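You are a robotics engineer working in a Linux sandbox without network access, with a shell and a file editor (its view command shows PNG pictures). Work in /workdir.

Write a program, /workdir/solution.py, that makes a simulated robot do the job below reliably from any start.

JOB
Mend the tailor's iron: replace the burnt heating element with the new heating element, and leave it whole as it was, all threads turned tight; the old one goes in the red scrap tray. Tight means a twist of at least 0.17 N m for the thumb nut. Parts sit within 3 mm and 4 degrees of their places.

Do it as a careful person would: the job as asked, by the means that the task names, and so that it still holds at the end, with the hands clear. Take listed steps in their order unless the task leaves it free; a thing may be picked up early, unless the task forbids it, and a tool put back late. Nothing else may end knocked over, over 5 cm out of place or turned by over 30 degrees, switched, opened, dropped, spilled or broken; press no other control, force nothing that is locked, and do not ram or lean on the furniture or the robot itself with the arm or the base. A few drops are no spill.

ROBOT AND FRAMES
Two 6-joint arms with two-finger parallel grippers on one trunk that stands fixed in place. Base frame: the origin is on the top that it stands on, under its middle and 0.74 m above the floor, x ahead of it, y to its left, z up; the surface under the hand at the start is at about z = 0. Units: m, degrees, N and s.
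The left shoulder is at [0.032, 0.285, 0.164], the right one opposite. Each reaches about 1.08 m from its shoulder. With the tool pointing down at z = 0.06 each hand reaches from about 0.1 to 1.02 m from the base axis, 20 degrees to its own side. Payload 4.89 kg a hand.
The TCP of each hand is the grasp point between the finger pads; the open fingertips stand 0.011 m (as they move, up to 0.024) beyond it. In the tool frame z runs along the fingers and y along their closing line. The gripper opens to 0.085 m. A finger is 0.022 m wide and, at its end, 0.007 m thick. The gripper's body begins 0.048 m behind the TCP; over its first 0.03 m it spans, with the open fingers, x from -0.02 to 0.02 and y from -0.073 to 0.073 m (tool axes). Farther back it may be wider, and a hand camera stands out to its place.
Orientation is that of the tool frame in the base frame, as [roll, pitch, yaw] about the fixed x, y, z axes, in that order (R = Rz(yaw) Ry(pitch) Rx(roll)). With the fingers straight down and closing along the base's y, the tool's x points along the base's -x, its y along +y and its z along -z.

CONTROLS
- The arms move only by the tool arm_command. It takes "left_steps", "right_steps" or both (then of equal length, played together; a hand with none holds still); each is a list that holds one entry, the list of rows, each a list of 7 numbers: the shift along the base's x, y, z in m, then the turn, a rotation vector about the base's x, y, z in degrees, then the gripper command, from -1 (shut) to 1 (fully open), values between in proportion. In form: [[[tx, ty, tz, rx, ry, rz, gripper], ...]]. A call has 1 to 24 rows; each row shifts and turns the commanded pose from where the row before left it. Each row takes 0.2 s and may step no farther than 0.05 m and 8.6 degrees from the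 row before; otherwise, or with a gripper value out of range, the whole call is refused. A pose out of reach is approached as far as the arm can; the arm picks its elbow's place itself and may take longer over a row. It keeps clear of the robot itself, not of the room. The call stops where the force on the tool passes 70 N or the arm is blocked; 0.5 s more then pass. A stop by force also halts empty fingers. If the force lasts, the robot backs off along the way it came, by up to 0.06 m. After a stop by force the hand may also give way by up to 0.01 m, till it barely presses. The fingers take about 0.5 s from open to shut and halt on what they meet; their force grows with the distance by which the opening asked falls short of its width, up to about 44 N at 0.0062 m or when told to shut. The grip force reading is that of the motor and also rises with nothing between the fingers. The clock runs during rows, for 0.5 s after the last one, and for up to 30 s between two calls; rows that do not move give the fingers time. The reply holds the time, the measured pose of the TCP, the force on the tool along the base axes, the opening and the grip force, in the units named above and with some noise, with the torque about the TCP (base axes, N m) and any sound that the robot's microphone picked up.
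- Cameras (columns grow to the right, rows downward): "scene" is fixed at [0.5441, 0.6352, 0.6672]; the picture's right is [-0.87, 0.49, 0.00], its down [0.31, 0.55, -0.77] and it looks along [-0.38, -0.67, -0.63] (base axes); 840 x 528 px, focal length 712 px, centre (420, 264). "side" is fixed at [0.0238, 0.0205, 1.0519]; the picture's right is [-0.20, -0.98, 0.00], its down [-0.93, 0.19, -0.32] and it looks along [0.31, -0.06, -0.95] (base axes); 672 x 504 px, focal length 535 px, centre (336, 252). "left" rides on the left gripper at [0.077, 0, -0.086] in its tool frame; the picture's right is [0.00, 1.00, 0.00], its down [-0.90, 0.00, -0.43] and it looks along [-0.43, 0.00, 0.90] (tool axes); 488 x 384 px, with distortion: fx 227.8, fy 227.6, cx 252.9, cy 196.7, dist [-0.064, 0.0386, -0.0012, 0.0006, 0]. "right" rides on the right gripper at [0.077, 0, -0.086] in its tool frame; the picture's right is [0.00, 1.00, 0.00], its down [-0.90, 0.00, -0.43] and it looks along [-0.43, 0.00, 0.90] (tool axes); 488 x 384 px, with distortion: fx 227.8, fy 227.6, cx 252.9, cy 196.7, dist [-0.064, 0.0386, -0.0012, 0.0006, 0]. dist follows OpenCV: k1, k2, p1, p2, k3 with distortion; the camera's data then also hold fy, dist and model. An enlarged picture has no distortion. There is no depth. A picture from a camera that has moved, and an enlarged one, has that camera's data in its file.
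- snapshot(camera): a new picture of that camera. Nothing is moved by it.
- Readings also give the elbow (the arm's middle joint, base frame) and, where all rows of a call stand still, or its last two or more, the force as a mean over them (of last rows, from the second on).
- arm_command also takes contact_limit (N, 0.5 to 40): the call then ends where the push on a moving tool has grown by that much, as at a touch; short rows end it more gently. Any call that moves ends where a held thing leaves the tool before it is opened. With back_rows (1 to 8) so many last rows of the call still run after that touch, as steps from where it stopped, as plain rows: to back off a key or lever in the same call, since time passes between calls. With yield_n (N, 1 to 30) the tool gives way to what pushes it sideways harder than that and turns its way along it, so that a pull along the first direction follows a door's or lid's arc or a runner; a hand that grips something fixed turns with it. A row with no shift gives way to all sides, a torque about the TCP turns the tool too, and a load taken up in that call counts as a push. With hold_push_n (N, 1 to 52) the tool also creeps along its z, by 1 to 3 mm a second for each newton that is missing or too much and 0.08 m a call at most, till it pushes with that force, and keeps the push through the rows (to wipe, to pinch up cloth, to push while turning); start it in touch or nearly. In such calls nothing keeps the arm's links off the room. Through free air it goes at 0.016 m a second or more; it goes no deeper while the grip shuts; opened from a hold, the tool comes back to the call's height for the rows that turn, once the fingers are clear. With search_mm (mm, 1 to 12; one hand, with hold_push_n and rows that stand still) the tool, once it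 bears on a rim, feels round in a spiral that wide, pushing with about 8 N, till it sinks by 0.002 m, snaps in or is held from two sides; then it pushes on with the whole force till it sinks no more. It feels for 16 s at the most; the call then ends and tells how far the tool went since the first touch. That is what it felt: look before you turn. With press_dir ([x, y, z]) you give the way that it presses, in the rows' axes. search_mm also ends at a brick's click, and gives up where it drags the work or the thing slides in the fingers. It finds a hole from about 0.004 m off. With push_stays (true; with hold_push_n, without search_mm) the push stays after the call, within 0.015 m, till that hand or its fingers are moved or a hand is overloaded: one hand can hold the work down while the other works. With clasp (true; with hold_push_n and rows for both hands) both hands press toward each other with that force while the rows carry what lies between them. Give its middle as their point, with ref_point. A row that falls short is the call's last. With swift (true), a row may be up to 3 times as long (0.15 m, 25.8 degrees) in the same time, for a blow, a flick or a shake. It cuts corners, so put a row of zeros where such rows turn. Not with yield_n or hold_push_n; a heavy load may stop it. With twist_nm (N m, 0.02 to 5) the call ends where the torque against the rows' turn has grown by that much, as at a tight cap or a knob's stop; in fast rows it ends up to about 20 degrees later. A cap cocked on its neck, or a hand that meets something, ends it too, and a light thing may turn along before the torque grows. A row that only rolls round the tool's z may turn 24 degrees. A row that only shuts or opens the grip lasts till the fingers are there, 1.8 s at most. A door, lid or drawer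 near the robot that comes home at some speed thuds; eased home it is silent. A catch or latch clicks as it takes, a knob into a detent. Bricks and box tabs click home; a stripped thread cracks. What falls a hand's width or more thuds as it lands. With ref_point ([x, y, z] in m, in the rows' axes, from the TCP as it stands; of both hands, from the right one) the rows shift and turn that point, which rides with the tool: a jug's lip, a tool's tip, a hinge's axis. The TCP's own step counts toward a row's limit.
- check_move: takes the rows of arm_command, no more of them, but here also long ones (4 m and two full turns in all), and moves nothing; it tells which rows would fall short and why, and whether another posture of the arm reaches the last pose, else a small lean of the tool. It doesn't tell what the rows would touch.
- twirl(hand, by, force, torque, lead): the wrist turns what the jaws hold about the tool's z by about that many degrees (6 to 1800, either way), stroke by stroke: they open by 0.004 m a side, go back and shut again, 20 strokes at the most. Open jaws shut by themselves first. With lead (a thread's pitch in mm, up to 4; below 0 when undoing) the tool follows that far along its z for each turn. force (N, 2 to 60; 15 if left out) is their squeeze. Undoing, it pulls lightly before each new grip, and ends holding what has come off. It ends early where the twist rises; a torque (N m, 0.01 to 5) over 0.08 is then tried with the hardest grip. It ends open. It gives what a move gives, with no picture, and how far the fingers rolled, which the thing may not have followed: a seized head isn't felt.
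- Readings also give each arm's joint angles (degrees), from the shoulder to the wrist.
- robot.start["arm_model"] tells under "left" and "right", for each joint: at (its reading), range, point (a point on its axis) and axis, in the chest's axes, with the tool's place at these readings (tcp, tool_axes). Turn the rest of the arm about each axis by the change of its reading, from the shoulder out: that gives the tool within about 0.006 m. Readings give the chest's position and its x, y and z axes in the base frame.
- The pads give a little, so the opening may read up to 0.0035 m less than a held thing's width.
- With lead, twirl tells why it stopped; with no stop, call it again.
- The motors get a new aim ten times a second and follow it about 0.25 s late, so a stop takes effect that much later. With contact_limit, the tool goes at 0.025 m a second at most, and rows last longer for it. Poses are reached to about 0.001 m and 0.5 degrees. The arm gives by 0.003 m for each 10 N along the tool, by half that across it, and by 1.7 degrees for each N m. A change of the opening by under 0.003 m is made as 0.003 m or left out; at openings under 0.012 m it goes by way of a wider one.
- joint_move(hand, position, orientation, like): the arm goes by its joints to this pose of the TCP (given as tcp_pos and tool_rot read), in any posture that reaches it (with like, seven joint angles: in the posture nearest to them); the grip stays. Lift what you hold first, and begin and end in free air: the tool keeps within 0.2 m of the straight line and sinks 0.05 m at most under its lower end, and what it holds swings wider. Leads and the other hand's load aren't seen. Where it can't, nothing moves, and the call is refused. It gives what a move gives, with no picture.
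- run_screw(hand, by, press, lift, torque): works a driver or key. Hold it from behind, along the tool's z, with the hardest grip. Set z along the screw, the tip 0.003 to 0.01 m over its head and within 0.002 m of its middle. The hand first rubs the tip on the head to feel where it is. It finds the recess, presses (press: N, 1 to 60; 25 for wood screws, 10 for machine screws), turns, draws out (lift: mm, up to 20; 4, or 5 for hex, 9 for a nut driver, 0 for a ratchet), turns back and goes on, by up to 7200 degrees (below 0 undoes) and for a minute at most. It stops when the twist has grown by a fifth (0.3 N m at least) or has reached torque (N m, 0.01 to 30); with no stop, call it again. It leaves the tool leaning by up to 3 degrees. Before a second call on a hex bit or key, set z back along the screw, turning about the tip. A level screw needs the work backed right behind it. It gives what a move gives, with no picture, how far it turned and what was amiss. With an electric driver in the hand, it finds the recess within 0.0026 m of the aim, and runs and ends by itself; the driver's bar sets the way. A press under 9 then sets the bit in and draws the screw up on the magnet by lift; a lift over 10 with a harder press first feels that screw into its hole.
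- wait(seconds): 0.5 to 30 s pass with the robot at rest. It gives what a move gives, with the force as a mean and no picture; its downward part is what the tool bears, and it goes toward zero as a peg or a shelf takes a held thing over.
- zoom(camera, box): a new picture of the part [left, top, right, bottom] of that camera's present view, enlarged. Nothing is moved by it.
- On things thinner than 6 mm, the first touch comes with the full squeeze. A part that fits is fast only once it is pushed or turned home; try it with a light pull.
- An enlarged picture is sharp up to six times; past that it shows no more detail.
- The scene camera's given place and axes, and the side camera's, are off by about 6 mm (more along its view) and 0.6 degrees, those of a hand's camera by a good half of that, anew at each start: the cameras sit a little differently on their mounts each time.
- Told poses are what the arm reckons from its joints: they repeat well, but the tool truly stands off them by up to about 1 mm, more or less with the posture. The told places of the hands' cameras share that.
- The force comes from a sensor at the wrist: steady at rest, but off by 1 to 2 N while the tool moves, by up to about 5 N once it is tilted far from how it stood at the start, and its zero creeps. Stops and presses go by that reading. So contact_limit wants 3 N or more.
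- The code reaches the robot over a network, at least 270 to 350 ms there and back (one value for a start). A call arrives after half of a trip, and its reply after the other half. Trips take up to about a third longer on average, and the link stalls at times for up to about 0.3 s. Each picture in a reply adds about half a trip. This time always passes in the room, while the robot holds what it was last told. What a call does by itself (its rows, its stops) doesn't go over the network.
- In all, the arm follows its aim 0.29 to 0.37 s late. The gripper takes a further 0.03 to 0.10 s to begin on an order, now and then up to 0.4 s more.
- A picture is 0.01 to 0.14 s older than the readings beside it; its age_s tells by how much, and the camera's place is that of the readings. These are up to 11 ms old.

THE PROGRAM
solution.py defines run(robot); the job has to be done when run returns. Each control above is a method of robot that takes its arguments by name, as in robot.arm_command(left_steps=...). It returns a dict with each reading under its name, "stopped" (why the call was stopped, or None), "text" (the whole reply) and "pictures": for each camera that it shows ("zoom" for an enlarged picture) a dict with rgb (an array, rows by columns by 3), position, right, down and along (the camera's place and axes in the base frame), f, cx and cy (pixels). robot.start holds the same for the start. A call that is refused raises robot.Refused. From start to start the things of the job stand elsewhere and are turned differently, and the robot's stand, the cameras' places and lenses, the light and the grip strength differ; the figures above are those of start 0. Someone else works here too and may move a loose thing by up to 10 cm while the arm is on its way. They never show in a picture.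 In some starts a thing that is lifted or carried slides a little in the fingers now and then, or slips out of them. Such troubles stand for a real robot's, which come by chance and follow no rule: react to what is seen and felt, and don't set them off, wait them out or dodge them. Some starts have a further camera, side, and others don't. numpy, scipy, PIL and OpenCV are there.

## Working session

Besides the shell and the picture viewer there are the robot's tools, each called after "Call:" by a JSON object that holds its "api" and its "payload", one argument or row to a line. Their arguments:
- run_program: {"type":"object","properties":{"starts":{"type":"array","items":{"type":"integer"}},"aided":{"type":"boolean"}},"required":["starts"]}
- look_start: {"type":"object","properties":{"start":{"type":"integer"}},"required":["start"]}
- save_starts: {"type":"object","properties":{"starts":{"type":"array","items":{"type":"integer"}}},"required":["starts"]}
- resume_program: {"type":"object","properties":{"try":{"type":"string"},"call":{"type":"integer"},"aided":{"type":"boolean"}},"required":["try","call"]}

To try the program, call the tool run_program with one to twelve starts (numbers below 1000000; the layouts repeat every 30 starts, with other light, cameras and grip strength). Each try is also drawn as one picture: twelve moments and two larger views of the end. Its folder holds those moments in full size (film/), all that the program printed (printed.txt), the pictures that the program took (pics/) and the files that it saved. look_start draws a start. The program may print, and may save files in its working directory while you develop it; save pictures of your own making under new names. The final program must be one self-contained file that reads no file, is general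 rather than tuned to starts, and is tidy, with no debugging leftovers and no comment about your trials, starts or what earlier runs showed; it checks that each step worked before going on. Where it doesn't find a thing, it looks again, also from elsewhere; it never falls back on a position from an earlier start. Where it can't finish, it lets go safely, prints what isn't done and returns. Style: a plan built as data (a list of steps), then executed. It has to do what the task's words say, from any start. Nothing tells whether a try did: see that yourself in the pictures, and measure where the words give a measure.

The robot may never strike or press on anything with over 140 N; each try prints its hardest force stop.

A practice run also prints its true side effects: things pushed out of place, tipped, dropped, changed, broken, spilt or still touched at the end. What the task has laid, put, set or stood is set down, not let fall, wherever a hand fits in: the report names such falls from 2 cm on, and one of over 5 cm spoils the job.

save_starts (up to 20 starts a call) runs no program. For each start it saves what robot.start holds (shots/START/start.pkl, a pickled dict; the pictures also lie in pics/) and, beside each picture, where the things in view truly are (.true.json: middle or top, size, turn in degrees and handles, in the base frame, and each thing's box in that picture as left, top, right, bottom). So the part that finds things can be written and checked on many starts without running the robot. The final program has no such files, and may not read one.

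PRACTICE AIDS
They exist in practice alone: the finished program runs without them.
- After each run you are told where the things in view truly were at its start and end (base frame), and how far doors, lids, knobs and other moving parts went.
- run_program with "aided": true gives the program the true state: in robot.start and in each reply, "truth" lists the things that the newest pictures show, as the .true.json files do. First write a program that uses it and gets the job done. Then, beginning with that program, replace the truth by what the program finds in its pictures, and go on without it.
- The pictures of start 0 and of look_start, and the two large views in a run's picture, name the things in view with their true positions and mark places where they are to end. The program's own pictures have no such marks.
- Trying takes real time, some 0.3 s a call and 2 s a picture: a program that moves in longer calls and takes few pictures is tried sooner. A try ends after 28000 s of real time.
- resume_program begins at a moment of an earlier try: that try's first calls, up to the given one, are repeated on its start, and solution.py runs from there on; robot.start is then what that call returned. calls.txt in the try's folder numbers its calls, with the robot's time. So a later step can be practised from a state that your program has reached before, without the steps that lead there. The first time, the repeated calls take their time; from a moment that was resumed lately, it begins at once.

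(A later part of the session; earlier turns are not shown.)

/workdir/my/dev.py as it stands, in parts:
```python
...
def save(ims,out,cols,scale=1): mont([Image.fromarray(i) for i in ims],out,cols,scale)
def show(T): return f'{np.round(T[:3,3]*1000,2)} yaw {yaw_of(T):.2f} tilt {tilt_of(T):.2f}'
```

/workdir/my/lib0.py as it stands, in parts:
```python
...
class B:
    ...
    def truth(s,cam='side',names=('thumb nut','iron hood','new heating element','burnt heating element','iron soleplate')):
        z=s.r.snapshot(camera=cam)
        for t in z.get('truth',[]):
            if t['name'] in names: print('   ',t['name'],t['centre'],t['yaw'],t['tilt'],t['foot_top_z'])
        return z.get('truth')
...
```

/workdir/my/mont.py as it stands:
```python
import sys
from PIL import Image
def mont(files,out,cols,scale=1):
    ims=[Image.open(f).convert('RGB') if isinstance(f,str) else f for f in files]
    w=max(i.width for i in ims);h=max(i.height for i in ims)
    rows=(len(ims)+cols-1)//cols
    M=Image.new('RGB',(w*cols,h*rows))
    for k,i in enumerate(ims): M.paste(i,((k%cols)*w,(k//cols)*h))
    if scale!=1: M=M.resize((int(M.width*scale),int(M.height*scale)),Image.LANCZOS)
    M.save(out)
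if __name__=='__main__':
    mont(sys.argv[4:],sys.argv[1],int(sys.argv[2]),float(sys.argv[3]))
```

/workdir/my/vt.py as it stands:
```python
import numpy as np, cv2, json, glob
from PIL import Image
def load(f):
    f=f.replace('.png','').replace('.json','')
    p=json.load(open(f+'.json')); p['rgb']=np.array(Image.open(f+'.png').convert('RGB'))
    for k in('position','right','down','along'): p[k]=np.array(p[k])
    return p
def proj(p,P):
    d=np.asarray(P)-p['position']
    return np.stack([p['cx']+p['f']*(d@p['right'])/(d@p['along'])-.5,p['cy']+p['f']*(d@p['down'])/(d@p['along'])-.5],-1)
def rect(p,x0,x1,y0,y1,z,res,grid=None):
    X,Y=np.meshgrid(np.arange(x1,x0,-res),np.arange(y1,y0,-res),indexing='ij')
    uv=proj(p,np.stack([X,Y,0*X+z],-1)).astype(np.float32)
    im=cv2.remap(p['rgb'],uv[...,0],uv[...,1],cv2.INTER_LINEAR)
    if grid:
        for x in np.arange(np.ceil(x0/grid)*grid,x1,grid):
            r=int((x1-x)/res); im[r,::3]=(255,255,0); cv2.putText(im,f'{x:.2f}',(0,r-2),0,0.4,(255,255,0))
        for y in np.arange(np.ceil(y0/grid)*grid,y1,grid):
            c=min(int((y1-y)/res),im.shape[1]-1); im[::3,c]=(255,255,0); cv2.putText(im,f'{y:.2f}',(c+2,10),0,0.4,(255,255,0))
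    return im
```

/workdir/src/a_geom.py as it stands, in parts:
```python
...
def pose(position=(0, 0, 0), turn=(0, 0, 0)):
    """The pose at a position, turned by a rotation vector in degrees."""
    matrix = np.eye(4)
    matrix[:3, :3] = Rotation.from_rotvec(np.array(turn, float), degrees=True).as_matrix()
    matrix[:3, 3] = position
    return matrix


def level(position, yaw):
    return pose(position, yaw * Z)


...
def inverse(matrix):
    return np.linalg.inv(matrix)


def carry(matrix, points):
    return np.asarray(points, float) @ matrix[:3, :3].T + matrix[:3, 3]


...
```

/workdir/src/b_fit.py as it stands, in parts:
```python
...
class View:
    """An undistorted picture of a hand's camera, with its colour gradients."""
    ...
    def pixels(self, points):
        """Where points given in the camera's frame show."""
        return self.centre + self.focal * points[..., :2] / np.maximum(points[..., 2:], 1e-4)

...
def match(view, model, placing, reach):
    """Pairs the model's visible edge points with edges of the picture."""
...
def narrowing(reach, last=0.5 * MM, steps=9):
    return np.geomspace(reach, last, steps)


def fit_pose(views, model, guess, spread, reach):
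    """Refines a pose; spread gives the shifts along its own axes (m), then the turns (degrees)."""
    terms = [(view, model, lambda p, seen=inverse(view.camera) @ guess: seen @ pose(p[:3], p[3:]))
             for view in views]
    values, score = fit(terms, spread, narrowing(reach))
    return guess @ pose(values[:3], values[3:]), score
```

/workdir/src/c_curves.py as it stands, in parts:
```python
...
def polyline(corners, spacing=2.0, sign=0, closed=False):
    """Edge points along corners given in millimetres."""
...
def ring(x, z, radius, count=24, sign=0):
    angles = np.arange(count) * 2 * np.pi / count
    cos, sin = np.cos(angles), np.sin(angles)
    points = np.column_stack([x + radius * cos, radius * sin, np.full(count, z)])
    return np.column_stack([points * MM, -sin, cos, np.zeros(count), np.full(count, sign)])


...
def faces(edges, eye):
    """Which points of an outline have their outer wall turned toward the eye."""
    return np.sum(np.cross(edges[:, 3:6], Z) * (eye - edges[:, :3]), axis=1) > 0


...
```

```bash
cd /workdir; for f in src/*.py my/dev.py my/lib0.py my/e.py; do echo "=== $f"; cat $f; done
```

```text
=== src/a_geom.py
import cv2
import numpy as np
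from scipy.spatial.transform import Rotation

MM = 0.001
X, Y, Z = np.eye(3)


# ------------------------------------------------------------------ poses (4 x 4 matrices)

def pose(position=(0, 0, 0), turn=(0, 0, 0)):
    """The pose at a position, turned by a rotation vector in degrees."""
    matrix = np.eye(4)
    matrix[:3, :3] = Rotation.from_rotvec(np.array(turn, float), degrees=True).as_matrix()
    matrix[:3, 3] = position
    return matrix


def level(position, yaw):
    return pose(position, yaw * Z)


def tool_down(position, yaw, lean=0.0):
    """A tool that points down, its camera toward the yaw, its fingers leaning toward the camera."""
    return level(position, yaw) @ pose(turn=180 * X) @ pose(turn=lean * Y)


def inverse(matrix):
    return np.linalg.inv(matrix)


def carry(matrix, points):
    return np.asarray(points, float) @ matrix[:3, :3].T + matrix[:3, 3]


def shifted(matrix, shift):
    return pose(shift) @ matrix


def at_height(matrix, height):
    return shifted(matrix, (height - matrix[2, 3]) * Z)


def turn_between(start, end):
    return Rotation.from_matrix(end[:3, :3] @ start[:3, :3].T).as_rotvec(degrees=True)


def gap(first, second):
    """How far two poses lie apart, in metres and in degrees."""
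    return np.linalg.norm(first[:3, 3] - second[:3, 3]), np.linalg.norm(turn_between(first, second))


def yaw_of(matrix):
    return np.degrees(np.arctan2(matrix[1, 0], matrix[0, 0]))


def tilt_of(matrix):
    return np.degrees(np.arccos(np.clip(matrix[2, 2], -1, 1)))


def heading(yaw):
    return np.array([np.cos(np.radians(yaw)), np.sin(np.radians(yaw)), 0.0])


def wrap(angle):
    return (angle + 180) % 360 - 180


def unit(vectors):
    return vectors / np.maximum(np.linalg.norm(vectors, axis=-1, keepdims=True), 1e-12)

=== src/b_fit.py

# ------------------------------------------------------------------ pictures and edge fitting

class View:
    """An undistorted picture of a hand's camera, with its colour gradients."""

    def __init__(self, picture, lens_fix=np.eye(4), opening=0.085):
        self.told = camera_pose(picture)
        self.camera = self.told @ lens_fix
        self.focal = picture["f"]
        self.centre = np.array([picture["cx"], picture["cy"]]) - 0.5
        self.opening = opening
        self.rgb = np.asarray(picture["rgb"], np.float32)
        self.size = np.array(self.rgb.shape[1::-1])
        smooth = cv2.GaussianBlur(np.sqrt(self.rgb + 10), (0, 0), 0.7)
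        self.slopes = [cv2.Sobel(smooth, cv2.CV_32F, *axis) / 8 for axis in ((1, 0), (0, 1))]
        self.grain = max(np.median(np.linalg.norm(self.slopes[0], axis=2)), 0.02)

    def pixels(self, points):
        """Where points given in the camera's frame show."""
        return self.centre + self.focal * points[..., :2] / np.maximum(points[..., 2:], 1e-4)

    def project(self, points):
        return self.pixels(carry(inverse(self.camera), points))

    def shows(self, pixels):
        """Which pixels lie in the picture and are not taken up by the hand's own fingers."""
        inside = np.all((pixels > 2) & (pixels < self.size - 3), axis=-1)
        across, down = np.moveaxis((pixels - self.centre) / self.focal, -1, 0)
        across, half = np.abs(across), self.opening / 2
        tips = 0.06 + 9 * half ** 2 * 4.6
        outer = 7.6 * half + 0.15 + 0.6 * (down - tips) + 2.0 * np.maximum(down - 0.33, 0)
        fingers = (down > tips) & (across < outer) & (across > 7.0 * half - 0.02)
        return inside & ~fingers & (down < 0.62)

    def sample(self, image, pixels):
        grid = pixels.astype(np.float32)
        return cv2.remap(image, grid[..., 0], grid[..., 1], cv2.INTER_LINEAR,
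                         borderMode=cv2.BORDER_REPLICATE)

    def colour(self, points):
        """The median colour at those of the points that show, or None."""
        pixels = self.project(points)
        pixels = pixels[self.shows(pixels)]
        return np.median(self.sample(self.rgb, pixels[None])[0], axis=0) if len(pixels) else None

    def nearest_edges(self, pixels, normals, signs, reach):
        """Per pixel: the offset along its normal to the best edge within reach, and its weight."""
        offsets = np.arange(-np.ceil(2 * reach) - 1, np.ceil(2 * reach) + 2) / 2
        grid = pixels[:, None] + offsets[None, :, None] * normals[:, None]
        slope_u, slope_v = (self.sample(slope, grid) for slope in self.slopes)
        normal_u, normal_v = normals[:, 0, None, None], normals[:, 1, None, None]
        across = slope_u * normal_u + slope_v * normal_v
        strength = np.linalg.norm(across, axis=2)
        along = np.linalg.norm(slope_v * normal_u - slope_u * normal_v, axis=2)
        clear = np.maximum(strength - 1.2 * along - self.grain, 0)
        clear *= across.sum(axis=2) * signs[:, None] >= 0
        merit = (clear / (clear + 6 * self.grain))[:, 1:-1]
        before, here, after = strength[:, :-2], strength[:, 1:-1], strength[:, 2:]
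        merit *= (here >= before) & (here > after)
        best = np.argmax(merit * np.exp(-(offsets[1:-1] / reach) ** 2), axis=1)
        before, here, after, merit = (a[np.arange(len(best)), best] for a in (before, here, after, merit))
        fine = 0.25 * (after - before) / np.maximum(2 * here - before - after, 1e-6)
        return offsets[best + 1] + np.clip(fine, -0.25, 0.25), merit


def camera_pose(picture):
    matrix = pose(picture["position"])
    axes = np.stack([picture["right"], picture["down"], picture["along"]], axis=1)
    matrix[:3, :3] = Rotation.from_matrix(axes).as_matrix()
    return matrix


def match(view, model, placing, reach):
    """Pairs the model's visible edge points with edges of the picture."""
    edges = model(inverse(placing)[:3, 3])
    points = carry(placing, edges[:, :3])
    pixels = view.pixels(points)
    ahead = unit(view.pixels(points + 1e-4 * edges[:, 3:6] @ placing[:3, :3].T) - pixels)
    seen = view.shows(pixels) & (points[:, 2] > 0.02)
    if seen.sum() < 8:
        return edges[:0, :3], pixels[:0], pixels[:0], np.zeros(0)
    normals = np.stack([ahead[seen, 1], -ahead[seen, 0]], axis=1)
    reach = np.clip(reach * view.focal / np.median(points[seen, 2]), 1.5, 40)
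    offsets, merit = view.nearest_edges(pixels[seen], normals, edges[seen, 6], reach)
    return edges[seen, :3], pixels[seen] + offsets[:, None] * normals, normals, merit


def fit(terms, spread, reaches):
    """Finds the parameters that lay edge models on the pictures' edges.

    A term is (view, model, placing): model(eye) lists edge points, and placing(parameters) is the
    model's pose in the camera's frame. spread tells how far each parameter may lie from zero.
    Returns the parameters and the share of the edge points that found their edge.
    """
    spread = np.maximum(np.array(spread, float), 1e-9)
    scaled = np.zeros(len(spread))
    nudges = 1e-3 * np.eye(len(spread))

    def misses(values, pairs):
        return np.concatenate([
            np.sum((view.pixels(carry(placing(values * spread), points)) - found) * normals, axis=1)
            for (view, _, placing), (points, found, normals, _) in zip(terms, pairs)])

    for reach in reaches:
        pairs = [match(view, model, placing(scaled * spread), reach) for view, model, placing in terms]
        merit = np.concatenate([pair[3] for pair in pairs])
        if np.count_nonzero(merit) < 12:
            return scaled * spread, 0.0
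        miss = misses(scaled, pairs)
        slopes = np.stack([misses(scaled + nudge, pairs) - miss for nudge in nudges], axis=1) / 1e-3
        step = np.zeros(len(spread))
        for _ in range(6):
            rest = miss + slopes @ step
            scale = max(0.3, 1.2 * np.median(np.abs(rest[merit > 0])))
            weighted = slopes.T * (merit / (1 + (rest / scale) ** 2) ** 2 / (3 * scale) ** 2)
            step = -np.linalg.solve(weighted @ slopes + np.eye(len(spread)), weighted @ miss + scaled)
        scaled += step
    return scaled * spread, float(np.mean((np.abs(rest) < 0.8) * np.minimum(3 * merit, 1)))


def narrowing(reach, last=0.5 * MM, steps=9):
    return np.geomspace(reach, last, steps)


def fit_pose(views, model, guess, spread, reach):
    """Refines a pose; spread gives the shifts along its own axes (m), then the turns (degrees)."""
    terms = [(view, model, lambda p, seen=inverse(view.camera) @ guess: seen @ pose(p[:3], p[3:]))
             for view in views]
    values, score = fit(terms, spread, narrowing(reach))
    return guess @ pose(values[:3], values[3:]), score

=== src/c_curves.py

# ------------------------------------------------------------------ edge models of the parts
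# A model lists rows of (point, tangent, sign) for an eye in the part's frame. Outlines run
# anticlockwise; sign is 1 where the inside is the brighter, -1 where the darker, else 0.

def polyline(corners, spacing=2.0, sign=0, closed=False):
    """Edge points along corners given in millimetres."""
    corners = np.array(corners, float)
    if closed:
        corners = np.vstack([corners, corners[:1]])
    legs = np.diff(corners, axis=0)
    ends = np.cumsum(np.linalg.norm(legs, axis=1))
    count = max(round(ends[-1] / spacing), 1)
    places = (np.arange(count) + 0.5) * ends[-1] / count
    leg = np.searchsorted(ends, places)
    tangents = unit(legs)[leg]
    points = corners[leg + 1] - (ends[leg] - places)[:, None] * tangents
    return np.column_stack([points * MM, tangents, np.full(count, sign)])


def ring(x, z, radius, count=24, sign=0):
    angles = np.arange(count) * 2 * np.pi / count
    cos, sin = np.cos(angles), np.sin(angles)
    points = np.column_stack([x + radius * cos, radius * sin, np.full(count, z)])
    return np.column_stack([points * MM, -sin, cos, np.zeros(count), np.full(count, sign)])


def rectangle(x0, x1, half, z, spacing=2.0, sign=0):
    return polyline([(x0, -half, z), (x1, -half, z), (x1, half, z), (x0, half, z)], spacing, sign, True)


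def mirrored(stations, z, spacing=2.0, sign=0):
    """The outline through (x, half width) stations from heel to tip."""
    side = [(x, -half, z) for x, half in stations]
    return polyline(side + [(x, -y, z) for x, y, _ in side[::-1]], spacing, sign, True)


def faces(edges, eye):
    """Which points of an outline have their outer wall turned toward the eye."""
    return np.sum(np.cross(edges[:, 3:6], Z) * (eye - edges[:, :3]), axis=1) > 0


def silhouette(top, thickness, eye):
    """The outer contour of a prism under the outline top."""
    edges = top.copy()
    edges[faces(top, eye), 2] -= thickness * MM
    return edges


def clear_of(edges, eye, low, high):
    """The edge points that a box (corners in millimetres) does not hide from the eye."""
    rays = eye - edges[:, :3]
    rays[np.abs(rays) < 1e-9] = 1e-9
    first, second = ((np.array(corner) * MM - edges[:, :3]) / rays for corner in (low, high))
    enter, leave = np.minimum(first, second).max(axis=1), np.maximum(first, second).min(axis=1)
    return edges[(enter > leave) | (leave < 0)]


def flanks(start, end, radius, eye, spacing=2.0):
    """The two contour lines of a cylinder between two points given in millimetres."""
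    start, end = np.array(start, float), np.array(end, float)
    axis = unit(end - start)
    away = eye / MM - start
    away -= axis * (away @ axis)
    near = min(radius / max(np.linalg.norm(away), 1e-6), 1.0)
    sideways = np.sqrt(1 - near ** 2) * np.cross(axis, unit(away))
    offsets = [radius * (near * unit(away) + side * sideways) for side in (1, -1)]
    return np.vstack([polyline([start + offset, end + offset], spacing) for offset in offsets])

=== my/dev.py
import sys,glob,json
from PIL import Image
for _f in sorted(glob.glob('/workdir/src/[a-e]_*.py')): exec(compile(open(_f).read(),_f,'exec'))
from vt import load
from mont import mont
def draw(view,model,T,scale=2,im=None,col=(0,255,0)):
    if im is None: im=cv2.resize(view.rgb.astype(np.uint8),None,fx=scale,fy=scale,interpolation=cv2.INTER_CUBIC)
    e=model(carry(inverse(T),view.camera[:3,3])); px=view.project(carry(T,e[:,:3])); ok=view.shows(px)
    for (u,v),o in zip((px+.5)*scale-.5,ok):
        if abs(u)<5000 and abs(v)<5000: cv2.circle(im,(int(round(u)),int(round(v))),1 if scale>1.5 else 0,col if o else (255,0,255),-1)
    return im
def top(view,T,x0,x1,y0,y1,z,res,grid=10):
    xs=np.arange(x0,x1,res); ys=np.arange(y1,y0,-res); A,B=np.meshgrid(xs,ys)
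    im=view.sample(view.rgb,view.project(carry(T,np.stack([A,B,0*A+z],-1)*MM))).astype(np.uint8)
    if grid:
        for x in np.arange(np.ceil(x0/grid)*grid,x1,grid):
            c=int(round((x-x0)/res)); im[::6,min(c,im.shape[1]-1)]=(0,255,0); cv2.putText(im,f'{x:.0f}',(c+1,10),0,0.35,(255,255,0))
        for y in np.arange(np.ceil(y0/grid)*grid,y1,grid):
            r=min(int(round((y1-y)/res)),im.shape[0]-1); im[r,::6]=(0,255,0); cv2.putText(im,f'{y:.0f}',(0,r-1),0,0.35,(255,255,0))
    return im
def save(ims,out,cols,scale=1): mont([Image.fromarray(i) for i in ims],out,cols,scale)
def show(T): return f'{np.round(T[:3,3]*1000,2)} yaw {yaw_of(T):.2f} tilt {tilt_of(T):.2f}'
=== my/lib0.py
import numpy as np, json
from scipy.spatial.transform import Rotation as Rot
class B:
    def __init__(s,robot):
        s.r=robot; s.st=robot.start; s.g={'left':1,'right':1}; s.quiet=False
        if 'left_tcp_pos' not in s.st: s.st=robot.wait(seconds=0.5)
        for h in s.g:
            s.g[h]=-1 if s.st[h+'_gripper_force']>10 else float(np.clip(s.st[h+'_gripper_width']/0.085*2-1,-1,1))
        s.p={h:s.pos(h) for h in s.g}; s.R={h:s.rot(h) for h in s.g}
    def log(s,h,tag=''):
        st=s.st
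        extra=[l for l in st['text'].split('\n') if not l.startswith(('left','right','chest','time','stopped','stops so','hardest'))]
        if s.quiet and not extra and not st['stopped']: return
        print(tag,h[0],st['time'],np.round(s.pos(h)*1000,1).tolist(),st[h+'_tool_rot'],'F',st[h+'_force'],'T',st[h+'_wrist_torque'],'w',st[h+'_gripper_width'],st[h+'_gripper_force'],(st['stopped'] or '')[:200].replace('the force on the tool changed by as much as was asked','touch').replace("the commanded pose now lies on the row's line, as far along as the tool got",'online'),extra or '')
    def pos(s,h): return np.array(s.st[h+'_tcp_pos'])
    def rot(s,h): return Rot.from_euler('xyz',s.st[h+'_tool_rot'],degrees=True)
    def F(s,h): return np.array(s.st[h+'_force'])
    def rows(s,h,rows,tag='rows',**k):
        rows=np.array(rows,float); s.g[h]=rows[-1,6]
        s.st=s.r.arm_command(**{h+'_steps':[rows.tolist()]},**k); s.log(h,tag)
        if s.st['stopped'] or 'hold_push_n' in k or 'yield_n' in k:
            d=rows[:,:3].sum(0)
            if 'line' in (s.st['stopped'] or '') and np.linalg.norm(d)>1e-3 and np.abs(rows[:,3:6]).sum()<2:
                d/=np.linalg.norm(d); s.p[h]=s.p[h]+d*((s.pos(h)-s.p[h])@d)
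            else: s.p[h]=s.pos(h); s.R[h]=s.rot(h)
        else:
            for r in rows: s.p[h]=s.p[h]+r[:3]; s.R[h]=Rot.from_rotvec(r[3:6],degrees=True)*s.R[h]
            if (np.linalg.norm(s.p[h]-s.pos(h))>0.002 or (s.R[h]*s.rot(h).inv()).magnitude()>0.02) and np.linalg.norm(s.F(h))<3:
                print('MISMATCH',np.round(s.p[h],4),s.pos(h),np.degrees((s.R[h]*s.rot(h).inv()).magnitude()),{k:v for k,v in s.st.items() if k not in s.r.start and 'allow' not in k})
                s.p[h]=s.pos(h); s.R[h]=s.rot(h)
    def go(s,h,p,rpy,w=None,step=0.04,**k):
        if w is not None: s.g[h]=w/0.085*2-1
        if np.isscalar(rpy): rpy=[180,0,rpy]
        R=rpy if isinstance(rpy,Rot) else Rot.from_euler('xyz',rpy,degrees=True)
        rv=(R*s.R[h].inv()).as_rotvec(degrees=True)
        d=np.array(p)-s.p[h]
        n=int(max(1,np.ceil(np.linalg.norm(d)/step),np.ceil(np.linalg.norm(rv)/8)))
        n=min(n,24)
        s.rows(h,[list(d/n)+list(rv/n)+[s.g[h]]]*n,'go',**k)
    def rel(s,h,d,rv=(0,0,0),n=1,**k):
        s.rows(h,[list(np.array(d)/n)+list(np.array(rv)/n)+[s.g[h]]]*n,'rel',**k)
    def grip(s,h,w):
        s.rows(h,[[0]*6+[w/0.085*2-1]]*3,'grip')
    def truth(s,cam='side',names=('thumb nut','iron hood','new heating element','burnt heating element','iron soleplate')):
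        z=s.r.snapshot(camera=cam)
        for t in z.get('truth',[]):
            if t['name'] in names: print('   ',t['name'],t['centre'],t['yaw'],t['tilt'],t['foot_top_z'])
        return z.get('truth')
    def zoomat(s,cam,P,mag,pic=None):
        if cam in('left','right'):
            R=s.rot(cam); c=R.inv().apply(np.array(P)-s.pos(cam))-[0.077,0,-0.086]
            x,y,z=c[1],c@[-0.903,0,-0.43],c@[-0.43,0,0.903]; u,v=252.9+227.8*x/z,196.7+227.8*y/z; W,H=488,384
        else:
            p=pic or s.r.snapshot(camera=cam)['pictures'][cam]; c=np.array(P)-p['position']
            u,v=p['cx']+p['f']*(c@p['right'])/(c@p['along']),p['cy']+p['f']*(c@p['down'])/(c@p['along']); H,W=p['rgb'].shape[:2]
        w,hh=W/mag/2,H/mag/2; u=np.clip(u,w,W-w); v=np.clip(v,hh,H-hh)
        return s.r.zoom(camera=cam,box=[int(u-w),int(v-hh),int(u+w),int(v+hh)])
=== my/e.py
def view(b,h,P,yaw,height,mag,back=0.0,tilt=0):
    R=Rot.from_euler('xyz',[180,0,yaw],degrees=True)*Rot.from_euler('y',tilt,degrees=True)
    cam=np.array(P)+[0,0,height]+back*np.array([np.cos(np.radians(yaw)),np.sin(np.radians(yaw)),0])
    b.go(h,cam-R.apply([0.077,0,-0.086]),R); assert not b.st['stopped']
    if mag: b.zoomat(h,P,mag)
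def run(robot):
    b=B(robot); h='right'; b.quiet=True
    T={t['name']:t for t in robot.start['truth']}
    S=np.array(T['iron hood']['centre'])+[0,0,-0.02]; E=np.array(T['new heating element']['centre'])
    json.dump(robot.start['truth'],open('truth.json','w'))
    b.go(h,[0.33,-0.3,0.38],180,w=0.085)
    robot.zoom(camera=h,box=[0,0,488,384])
    def chk(h,p,yaw,tilt):
        R=Rot.from_euler('xyz',[180,0,yaw],degrees=True)*Rot.from_euler('y',tilt,degrees=True)
        rv=(R*b.R[h].inv()).as_rotvec(degrees=True)
        up=np.array([p[0],p[1],0.25])
        r=robot.check_move(**{h+'_steps':[[list(up-b.p[h])+list(rv)+[0.3],list(np.array(p)-up)+[0,0,0,0.3]]]})
        t=r['text']; return t[t.find('short by')+9:][:5] if 'short' in t else 'ok'
    if abs(E[1]+0.315)<0.001 and abs(E[0]-0.265)<0.001:
      for yaw in(180,225,135,270,90):
        for tilt in(0,-10,-20,-30):
            print(yaw,tilt,[(r,chk('right',[0.06+r,-0.42,0.04],yaw,tilt)) for r in(0.14,0.17,0.2,0.23,0.26,0.29)])
    h='left'
    b.go(h,[0.30,0.15,0.38],180,w=0.085)
    robot.zoom(camera=h,box=[0,0,488,384])
    for yaw,back,tilt in((180,0.04,10),(90,0.1,-10),(0,0.04,10),(90,0.0,20)): view(b,h,S,yaw,0.27,1.4,back,tilt)
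    for y in(0.102,-0.086): view(b,h,[S[0],S[1]+y,0.08],90,0.14,6)
    view(b,h,S+[0.065,0.271,-0.04],90,0.28,1.5,0.02,10)
    b.go(h,[0.42,0.35,0.3],180)
    h='right'
    for yaw,back,tilt in((180,0.04,10),(270,0.1,-10),(360,0.04,10),(270,0.0,20)): view(b,h,S,yaw,0.27,1.4,back,tilt)
    b.go(h,[0.34,-0.2,0.25],200)
    for yaw,back in((180,0.0),(230,0.05)): view(b,h,E,yaw,0.27,1.8,back,0)
    if abs(E[1]+0.315)<0.001 and abs(E[0]-0.265)<0.001:
        for yaw,back in((280,0.0),(330,0.12),(250,0.05),(180,-0.02)): view(b,h,E,yaw,0.25,1.8,back,0)
        for d in(-0.07,0,0.07): b.zoomat(h,E+[0.16*d,d,0],4)
    b.truth(names=['new heating element'])
```

```bash
cd /workdir; cat my/vt.py my/mont.py; python3 my/mont.py /tmp/a.png 4 0.8 data/g0/{124,128,135,143,145,152,161,165,170,176,185,187,189,191,196}_zoom.png; cat data/g0/124_zoom.json
```

```text
import numpy as np, cv2, json, glob
from PIL import Image
def load(f):
    f=f.replace('.png','').replace('.json','')
    p=json.load(open(f+'.json')); p['rgb']=np.array(Image.open(f+'.png').convert('RGB'))
    for k in('position','right','down','along'): p[k]=np.array(p[k])
    return p
def proj(p,P):
    d=np.asarray(P)-p['position']
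    return np.stack([p['cx']+p['f']*(d@p['right'])/(d@p['along'])-.5,p['cy']+p['f']*(d@p['down'])/(d@p['along'])-.5],-1)
def rect(p,x0,x1,y0,y1,z,res,grid=None):
    X,Y=np.meshgrid(np.arange(x1,x0,-res),np.arange(y1,y0,-res),indexing='ij')
    uv=proj(p,np.stack([X,Y,0*X+z],-1)).astype(np.float32)
    im=cv2.remap(p['rgb'],uv[...,0],uv[...,1],cv2.INTER_LINEAR)
    if grid:
        for x in np.arange(np.ceil(x0/grid)*grid,x1,grid):
            r=int((x1-x)/res); im[r,::3]=(255,255,0); cv2.putText(im,f'{x:.2f}',(0,r-2),0,0.4,(255,255,0))
        for y in np.arange(np.ceil(y0/grid)*grid,y1,grid):
            c=min(int((y1-y)/res),im.shape[1]-1); im[::3,c]=(255,255,0); cv2.putText(im,f'{y:.2f}',(c+2,10),0,0.4,(255,255,0))
    return im
import sys
from PIL import Image
def mont(files,out,cols,scale=1):
    ims=[Image.open(f).convert('RGB') if isinstance(f,str) else f for f in files]
    w=max(i.width for i in ims);h=max(i.height for i in ims)
    rows=(len(ims)+cols-1)//cols
    M=Image.new('RGB',(w*cols,h*rows))
    for k,i in enumerate(ims): M.paste(i,((k%cols)*w,(k//cols)*h))
    if scale!=1: M=M.resize((int(M.width*scale),int(M.height*scale)),Image.LANCZOS)
    M.save(out)
if __name__=='__main__':
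    mont(sys.argv[4:],sys.argv[1],int(sys.argv[2]),float(sys.argv[3]))
{"position": [0.2411, -0.0246, 0.3116], "right": [-0.0022, 1.0, -0.0047], "down": [0.963, 0.0035, 0.2696], "along": [0.2696, -0.004, -0.963], "f": 332.3, "cx": 242.6, "cy": 288.9, "age_s": 0.08}
```

View /tmp/a.png

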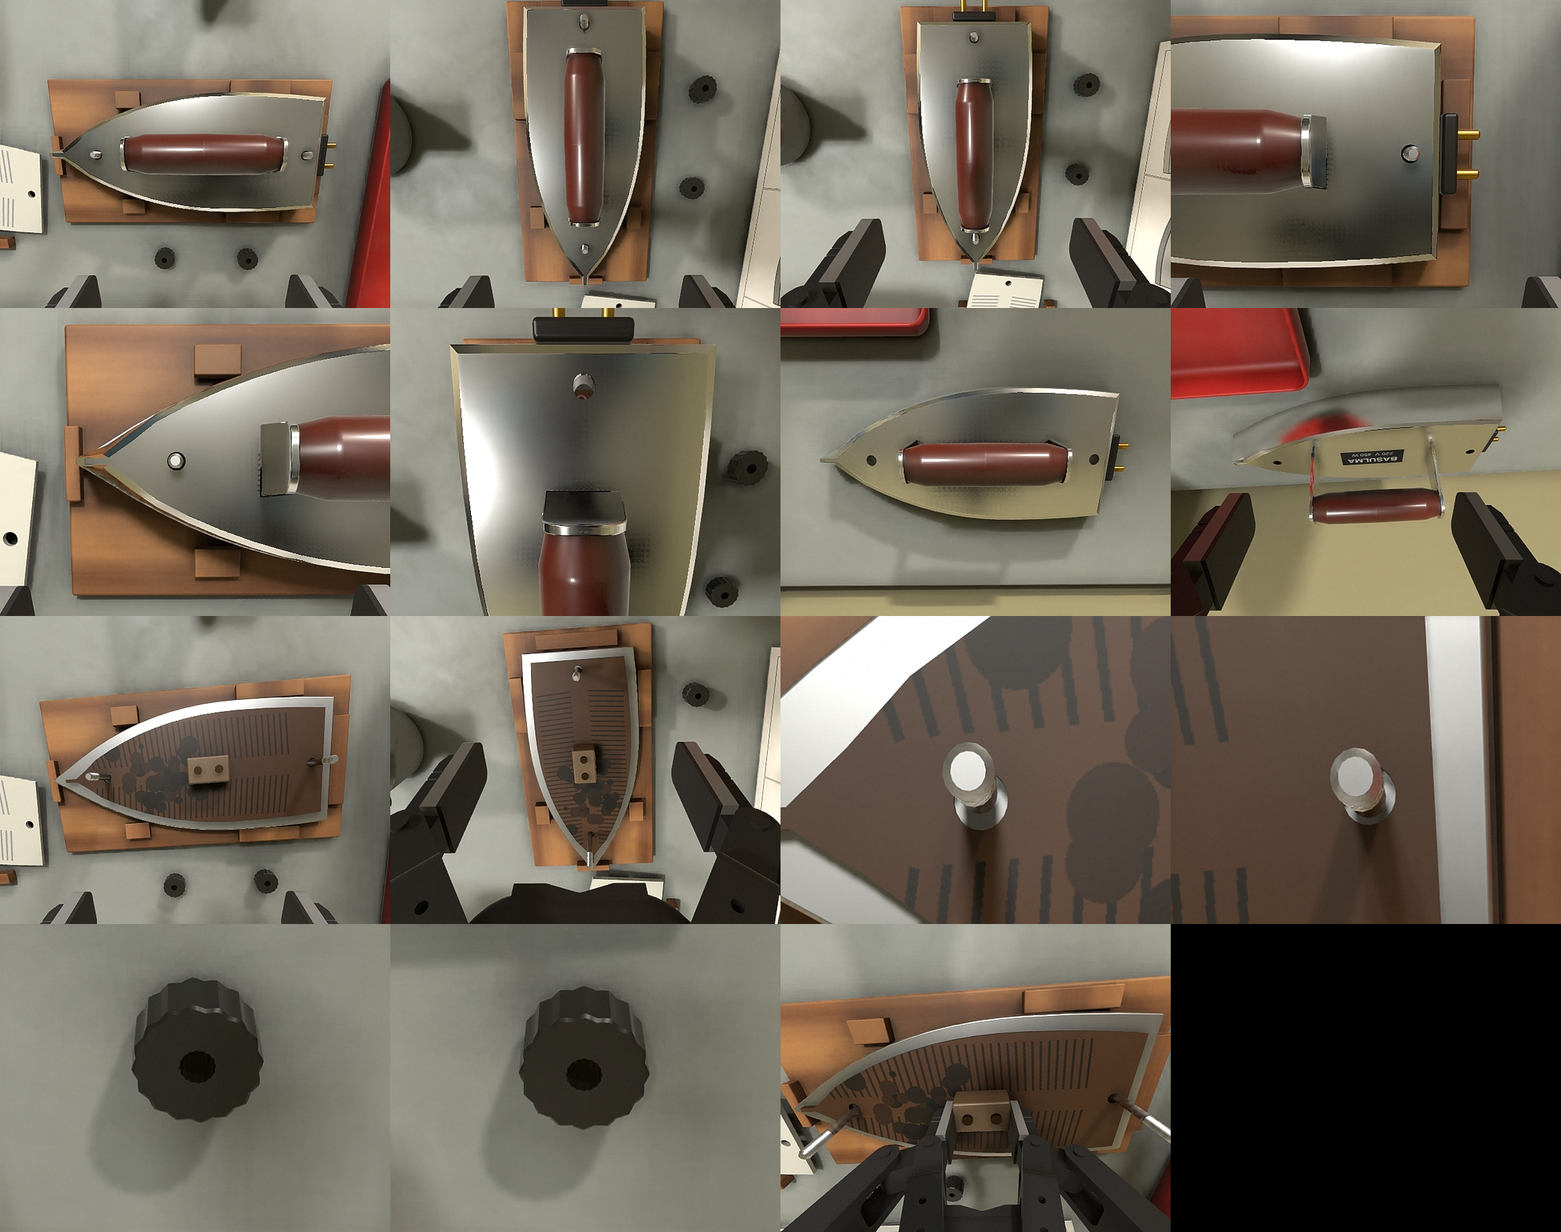

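```bash
cd /workdir; ls data/v0 data/v2 | head -80; python3 my/mont.py /tmp/a.png 5 0.7 data/v0/*.png; python3 -c "
import json
for t in json.load(open('data/v0/truth.json')): print(t)"
```

```text
data/v0:
002_zoom.json
002_zoom.png
134_zoom.json
134_zoom.png
136_zoom.json
136_zoom.png
139_zoom.json
139_zoom.png
141_zoom.json
141_zoom.png
144_zoom.json
144_zoom.png
146_zoom.json
146_zoom.png
148_zoom.json
148_zoom.png
151_zoom.json
151_zoom.png
155_zoom.json
155_zoom.png
158_zoom.json
158_zoom.png
160_zoom.json
160_zoom.png
163_zoom.json
163_zoom.png
167_zoom.json
167_zoom.png
169_zoom.json
169_zoom.png
172_zoom.json
172_zoom.png
174_zoom.json
174_zoom.png
177_zoom.json
177_zoom.png
179_zoom.json
179_zoom.png
180_zoom.json
180_zoom.png
181_zoom.json
181_zoom.png
182_zoom.json
182_zoom.png
truth.json

data/v2:
002_zoom.json
002_zoom.png
004_zoom.json
004_zoom.png
007_zoom.json
007_zoom.png
010_zoom.json
010_zoom.png
012_zoom.json
012_zoom.png
015_zoom.json
015_zoom.png
017_zoom.json
017_zoom.png
019_zoom.json
019_zoom.png
022_zoom.json
022_zoom.png
026_zoom.json
026_zoom.png
028_zoom.json
028_zoom.png
031_zoom.json
031_zoom.png
033_zoom.json
033_zoom.png
037_zoom.json
037_zoom.png
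039_zoom.json
039_zoom.png
truth.json
{'name': 'new heating element', 'centre': [0.265, -0.315, 0.024], 'size': [0.238, 0.098, 0.024], 'yaw': -99.0, 'tilt': 4, 'foot_top_z': [0.007, 0.04]}
{'name': 'iron hood', 'centre': [0.24, -0.026, 0.076], 'size': [0.275, 0.114, 0.099], 'yaw': -90.0, 'tilt': 0, 'foot_top_z': [0.026, 0.125]}
{'name': 'thumb nut', 'centre': [0.24, 0.076, 0.071], 'size': [0.024, 0.024, 0.018], 'yaw': -90.0, 'tilt': 0, 'foot_top_z': [0.062, 0.08]}
{'name': 'thumb nut', 'centre': [0.24, -0.112, 0.071], 'size': [0.024, 0.024, 0.018], 'yaw': -90.0, 'tilt': 0, 'foot_top_z': [0.062, 0.08]}
{'name': 'red scrap tray inside', 'top': [0.305, 0.245, 0.004], 'size': [0.144, 0.284], 'yaw': -90.0}
{'name': 'leaflet', 'centre': [0.531, -0.128, 0.133], 'size': [0.42, 0.193, 0.265], 'yaw': -90.0, 'tilt': 0, 'foot_top_z': [0.0, 0.265]}
{'name': 'scrap tray', 'centre': [0.305, 0.245, 0.014], 'size': [0.15, 0.29, 0.028], 'yaw': -90.0, 'tilt': 0, 'foot_top_z': [0.0, 0.028]}
```

View /tmp/a.png

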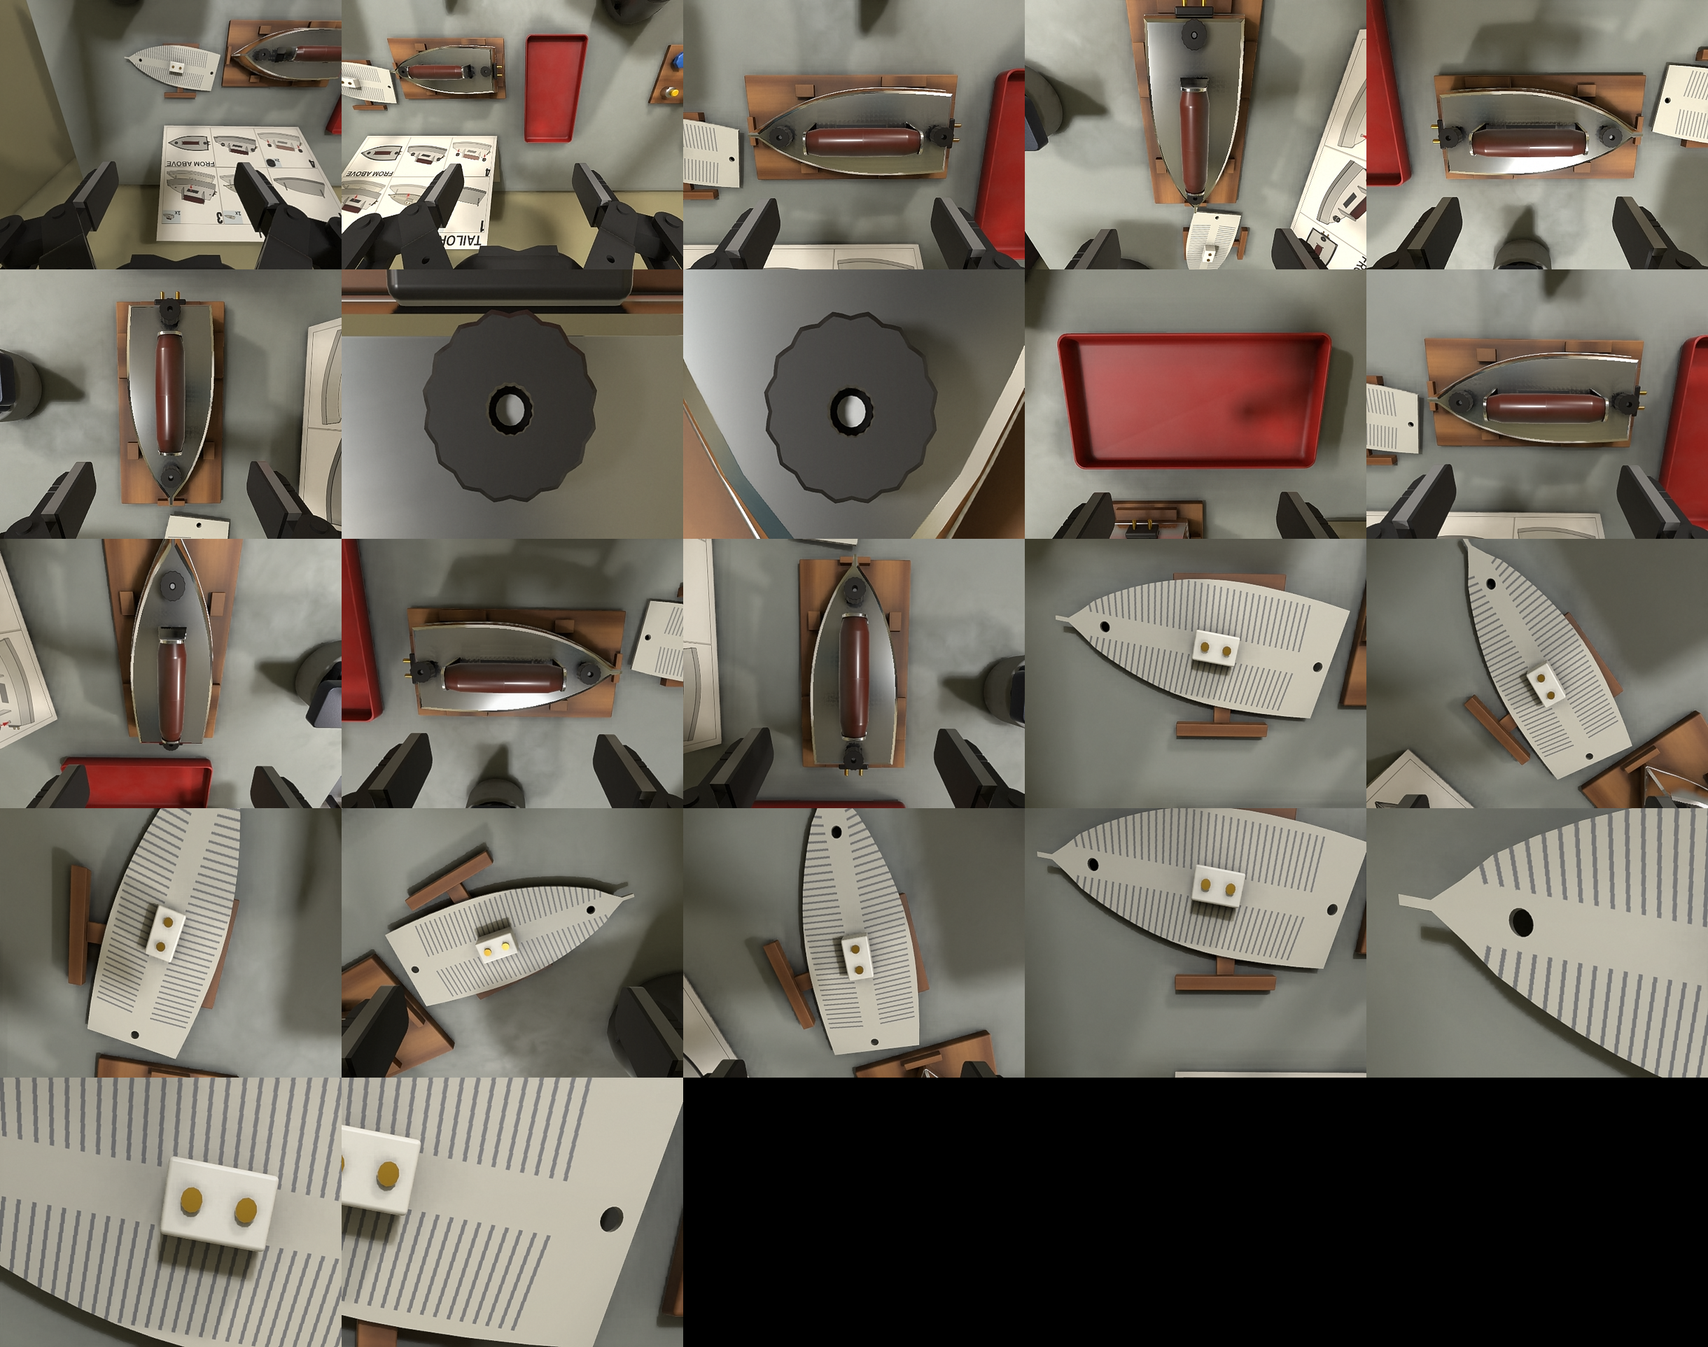

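```bash
cd /workdir/my; cat > cal0.py <<'E'
from dev import *
ids=[124,126,128,130,132,135,137,139,141,143,145,170,172,174,176,178,180,182,189,191]
P={i:load(f'../data/g0/{i}_zoom') for i in ids}
V={i:View(P[i]) for i in ids}
I0=level([0.24,-0.018,0],-90)
def side(a,b):
    top=polyline([a,b],3)
    return lambda eye: top[~faces(top,eye)]
x0,x1,h=-131,156,75
sides=[side((x0,-h,11.5),(x1,-h,11.5)),side((x1,-h,11.5),(x1,h,11.5)),side((x1,h,11.5),(x0,h,11.5)),side((x0,h,11.5),(x0,-h,11.5))]
nutm=lambda eye: (lambda r:r[~faces(r,eye)])(ring(0,17.7,11.6,56,-1))
bore=lambda eye: ring(0,18,3.35,16,-1)
N=[np.array([.36,.039,0]),np.array([.359,-.061,0])]
terms=[]
def cam(v,p): return inverse(v.told@pose(p[:3],p[3:6]))
def board(p,k):
    sh=[[0,-p[9],0],[p[10],0,0],[0,p[9],0],[-p[10],0,0]][k]
    return I0@pose([p[6],p[7],0],p[8]*Z)@pose(sh)
for i,v in V.items():
    for k in range(4):
        if i<189: terms.append((v,sides[k],lambda p,v=v,k=k:cam(v,p)@board(p,k)))
    for k in range(2):
        terms.append((v,nutm,lambda p,v=v,k=k:cam(v,p)@pose(N[k]+[p[11+2*k],p[12+2*k],0])))
        if i>=189: terms.append((v,bore,lambda p,v=v,k=k:cam(v,p)@pose(N[k]+[p[11+2*k],p[12+2*k],0])))
sp=[.003]*3+[.4]*3+[.003,.003,1,.002,.002]+[.002]*4
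import time;t=time.time()
p,s=fit(terms,sp,narrowing(.006,steps=12));print(time.time()-t)
print(s,np.round(p[:3]*1000,2),np.round(p[3:6],3),np.round(p[6:8]*1000,2),p[8],np.round(p[9:]*1000,2))
np.save('g0fix.npy',p)
for v,m,pl in terms:
    pts,found,nr,mer=match(v,m,pl(p),.001)
    if len(pts)>5 and (mer>0).sum()>4:
        r=np.sum((v.pixels(carry(pl(p),pts))-found)*nr,1)[mer>0]
        print([i for i in V if V[i] is v][0],(sides+[nutm,bore]).index(m),len(pts),(mer>0).sum(),f'{np.median(r):.2f} {np.median(abs(r-np.median(r))):.2f}',end=' | ')
E
python3 cal0.py
```

```text
2.7072787284851074
0.7927518256102454 [-0.06  0.34 -0.09] [0.066 0.191 0.121] [-1.35 -0.05] 0.0019422468341750289 [-0.61  1.19 -0.22  0.66  0.02  1.31]
124 0 96 95 -0.26 0.31 | 124 1 50 43 0.10 0.28 | 124 2 96 91 -0.05 0.14 | 124 3 50 46 -0.04 0.31 | 124 4 30 30 0.05 0.09 | 124 4 30 30 0.06 0.06 | 126 1 35 23 -0.07 0.19 | 126 2 62 38 0.60 0.24 | 126 3 35 24 0.20 0.30 | 126 4 28 28 -0.08 0.05 | 126 4 29 29 -0.04 0.11 | 128 0 96 95 0.07 0.19 | 128 1 50 42 0.10 0.28 | 128 2 96 91 0.10 0.43 | 128 4 30 30 -0.21 0.20 | 128 4 30 30 -0.02 0.14 | 130 0 96 96 -0.22 0.19 | 130 1 50 39 0.00 0.09 | 130 2 96 91 -0.02 0.35 | 130 4 30 30 0.00 0.13 | 132 0 82 80 0.43 0.40 | 132 1 43 34 -0.27 0.25 | 132 2 96 96 -0.03 0.28 | 132 3 50 45 0.11 0.23 | 132 4 31 31 -0.26 0.59 | 132 4 31 31 -0.56 0.33 | 135 0 96 96 -0.17 0.21 | 135 1 50 37 -0.20 0.19 | 135 2 96 87 0.05 0.36 | 135 3 50 44 -0.10 0.30 | 135 4 29 29 0.22 0.20 | 135 4 30 30 -0.02 0.14 | 137 0 96 96 0.23 0.17 | 137 1 43 33 0.12 0.26 | 137 2 81 73 1.00 0.35 | 137 3 50 40 0.15 0.21 | 137 4 16 16 0.14 0.16 | 137 4 29 29 0.10 0.09 | 139 0 79 76 0.48 0.10 | 139 1 28 19 -0.28 0.29 | 139 2 96 93 0.14 0.52 | 139 3 40 23 1.04 0.44 | 139 4 10 10 -0.22 0.15 | 139 4 29 29 -0.20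 0.12 | 141 0 96 96 0.12 0.07 | 141 1 50 38 -0.04 0.15 | 141 2 96 80 0.99 0.06 | 141 3 50 43 0.15 0.35 | 141 4 29 29 0.05 0.10 | 141 4 29 29 -0.06 0.12 | 143 0 54 54 0.10 0.26 | 143 2 43 43 0.99 0.13 | 143 3 50 46 -0.06 0.11 | 145 0 58 58 -0.13 0.10 | 145 1 50 47 -0.03 0.17 | 145 2 47 47 0.18 0.12 | 170 0 96 95 -0.08 0.14 | 170 1 50 41 0.02 0.25 | 170 2 96 96 -0.05 0.13 | 170 3 50 49 1.16 0.37 | 170 4 14 14 -0.04 0.04 | 170 4 30 30 0.02 0.07 | 172 1 29 23 0.12 0.22 | 172 2 57 49 0.80 0.15 | 172 3 46 46 1.13 0.28 | 172 4 9 9 -0.09 0.16 | 172 4 29 29 0.07 0.05 | 174 0 94 93 0.16 0.17 | 174 1 50 43 0.03 0.26 | 174 2 90 90 -0.04 0.20 | 174 4 30 29 0.12 0.19 | 174 4 30 30 0.12 0.17 | 176 0 95 95 -0.36 0.20 | 176 2 96 96 0.03 0.14 | 176 3 50 49 0.72 0.13 | 176 4 30 30 0.02 0.34 | 178 0 59 57 0.37 0.20 | 178 1 40 36 -0.26 0.38 | 178 2 96 96 0.37 0.27 | 178 3 50 47 1.17 0.44 | 178 4 30 30 -0.22 0.22 | 178 4 31 31 -0.20 0.25 | 180 0 78 78 -0.03 0.19 | 180 1 33 23 0.02 0.16 | 180 2 96 95 0.09 0.39 | 180 3 30 30 -0.46 0.07 | 180 4 29 29 0.10 0.13 | 182 0 96 96 -0.11 0.17 | 182 1 50 42 -0.15 0.21 | 182 2 96 95 -0.18 0.26 | 182 3 50 50 1.06 0.35 | 182 4 8 8 -0.17 0.05 | 182 4 29 29 -0.03 0.08 | 189 4 30 30 0.08 1.41 | 189 5 16 16 -0.74 1.20 | 191 4 30 30 -1.11 1.24 | 191 5 16 16 -0.77 0.37 | 
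```

```bash
cd /workdir/my; cat > ext1.py <<'E'
from dev import *
p=np.load('g0fix.npy'); fix=pose(p[:3],p[3:6])
V={i:View(load(f'../data/g0/{i}_zoom'),fix) for i in [170,172,174,176,178,180,182,185,187]}
I0=level([0.24,-0.018,0],-90)
# studs
stud=lambda eye: ring(0,74,2.0,16,1)
S=[]
for k,(i,x) in enumerate(((185,94),(187,-94))):
    T,s=fit_pose([V[j] for j in V],stud,I0@pose([x*MM,0,0]),[.002,.002,.0005,0,0,0],.003); print(show(T),s); S.append(T[:3,3])
d=S[0]-S[1]; I=level([*((S[0]+S[1])/2)[:2],0],np.degrees(np.arctan2(d[1],d[0]))); print(show(I),np.linalg.norm(d)); np.save('g0I.npy',I)
save([top(V[i],I,-135,165,-80,80,29,0.2) for i in (170,176)],'/tmp/a.png',1)
E
python3 ext1.py
```

```text
[ 2.3954e+02 -1.1209e+02  1.9000e-01] yaw -90.00 tilt 0.00 0.6666666666666666
[2.4024e+02 7.6030e+01 2.0000e-02] yaw -90.00 tilt 0.00 0.508741660104733
[239.89 -18.03   0.  ] yaw -90.21 tilt 0.00 0.18812591565603867
```

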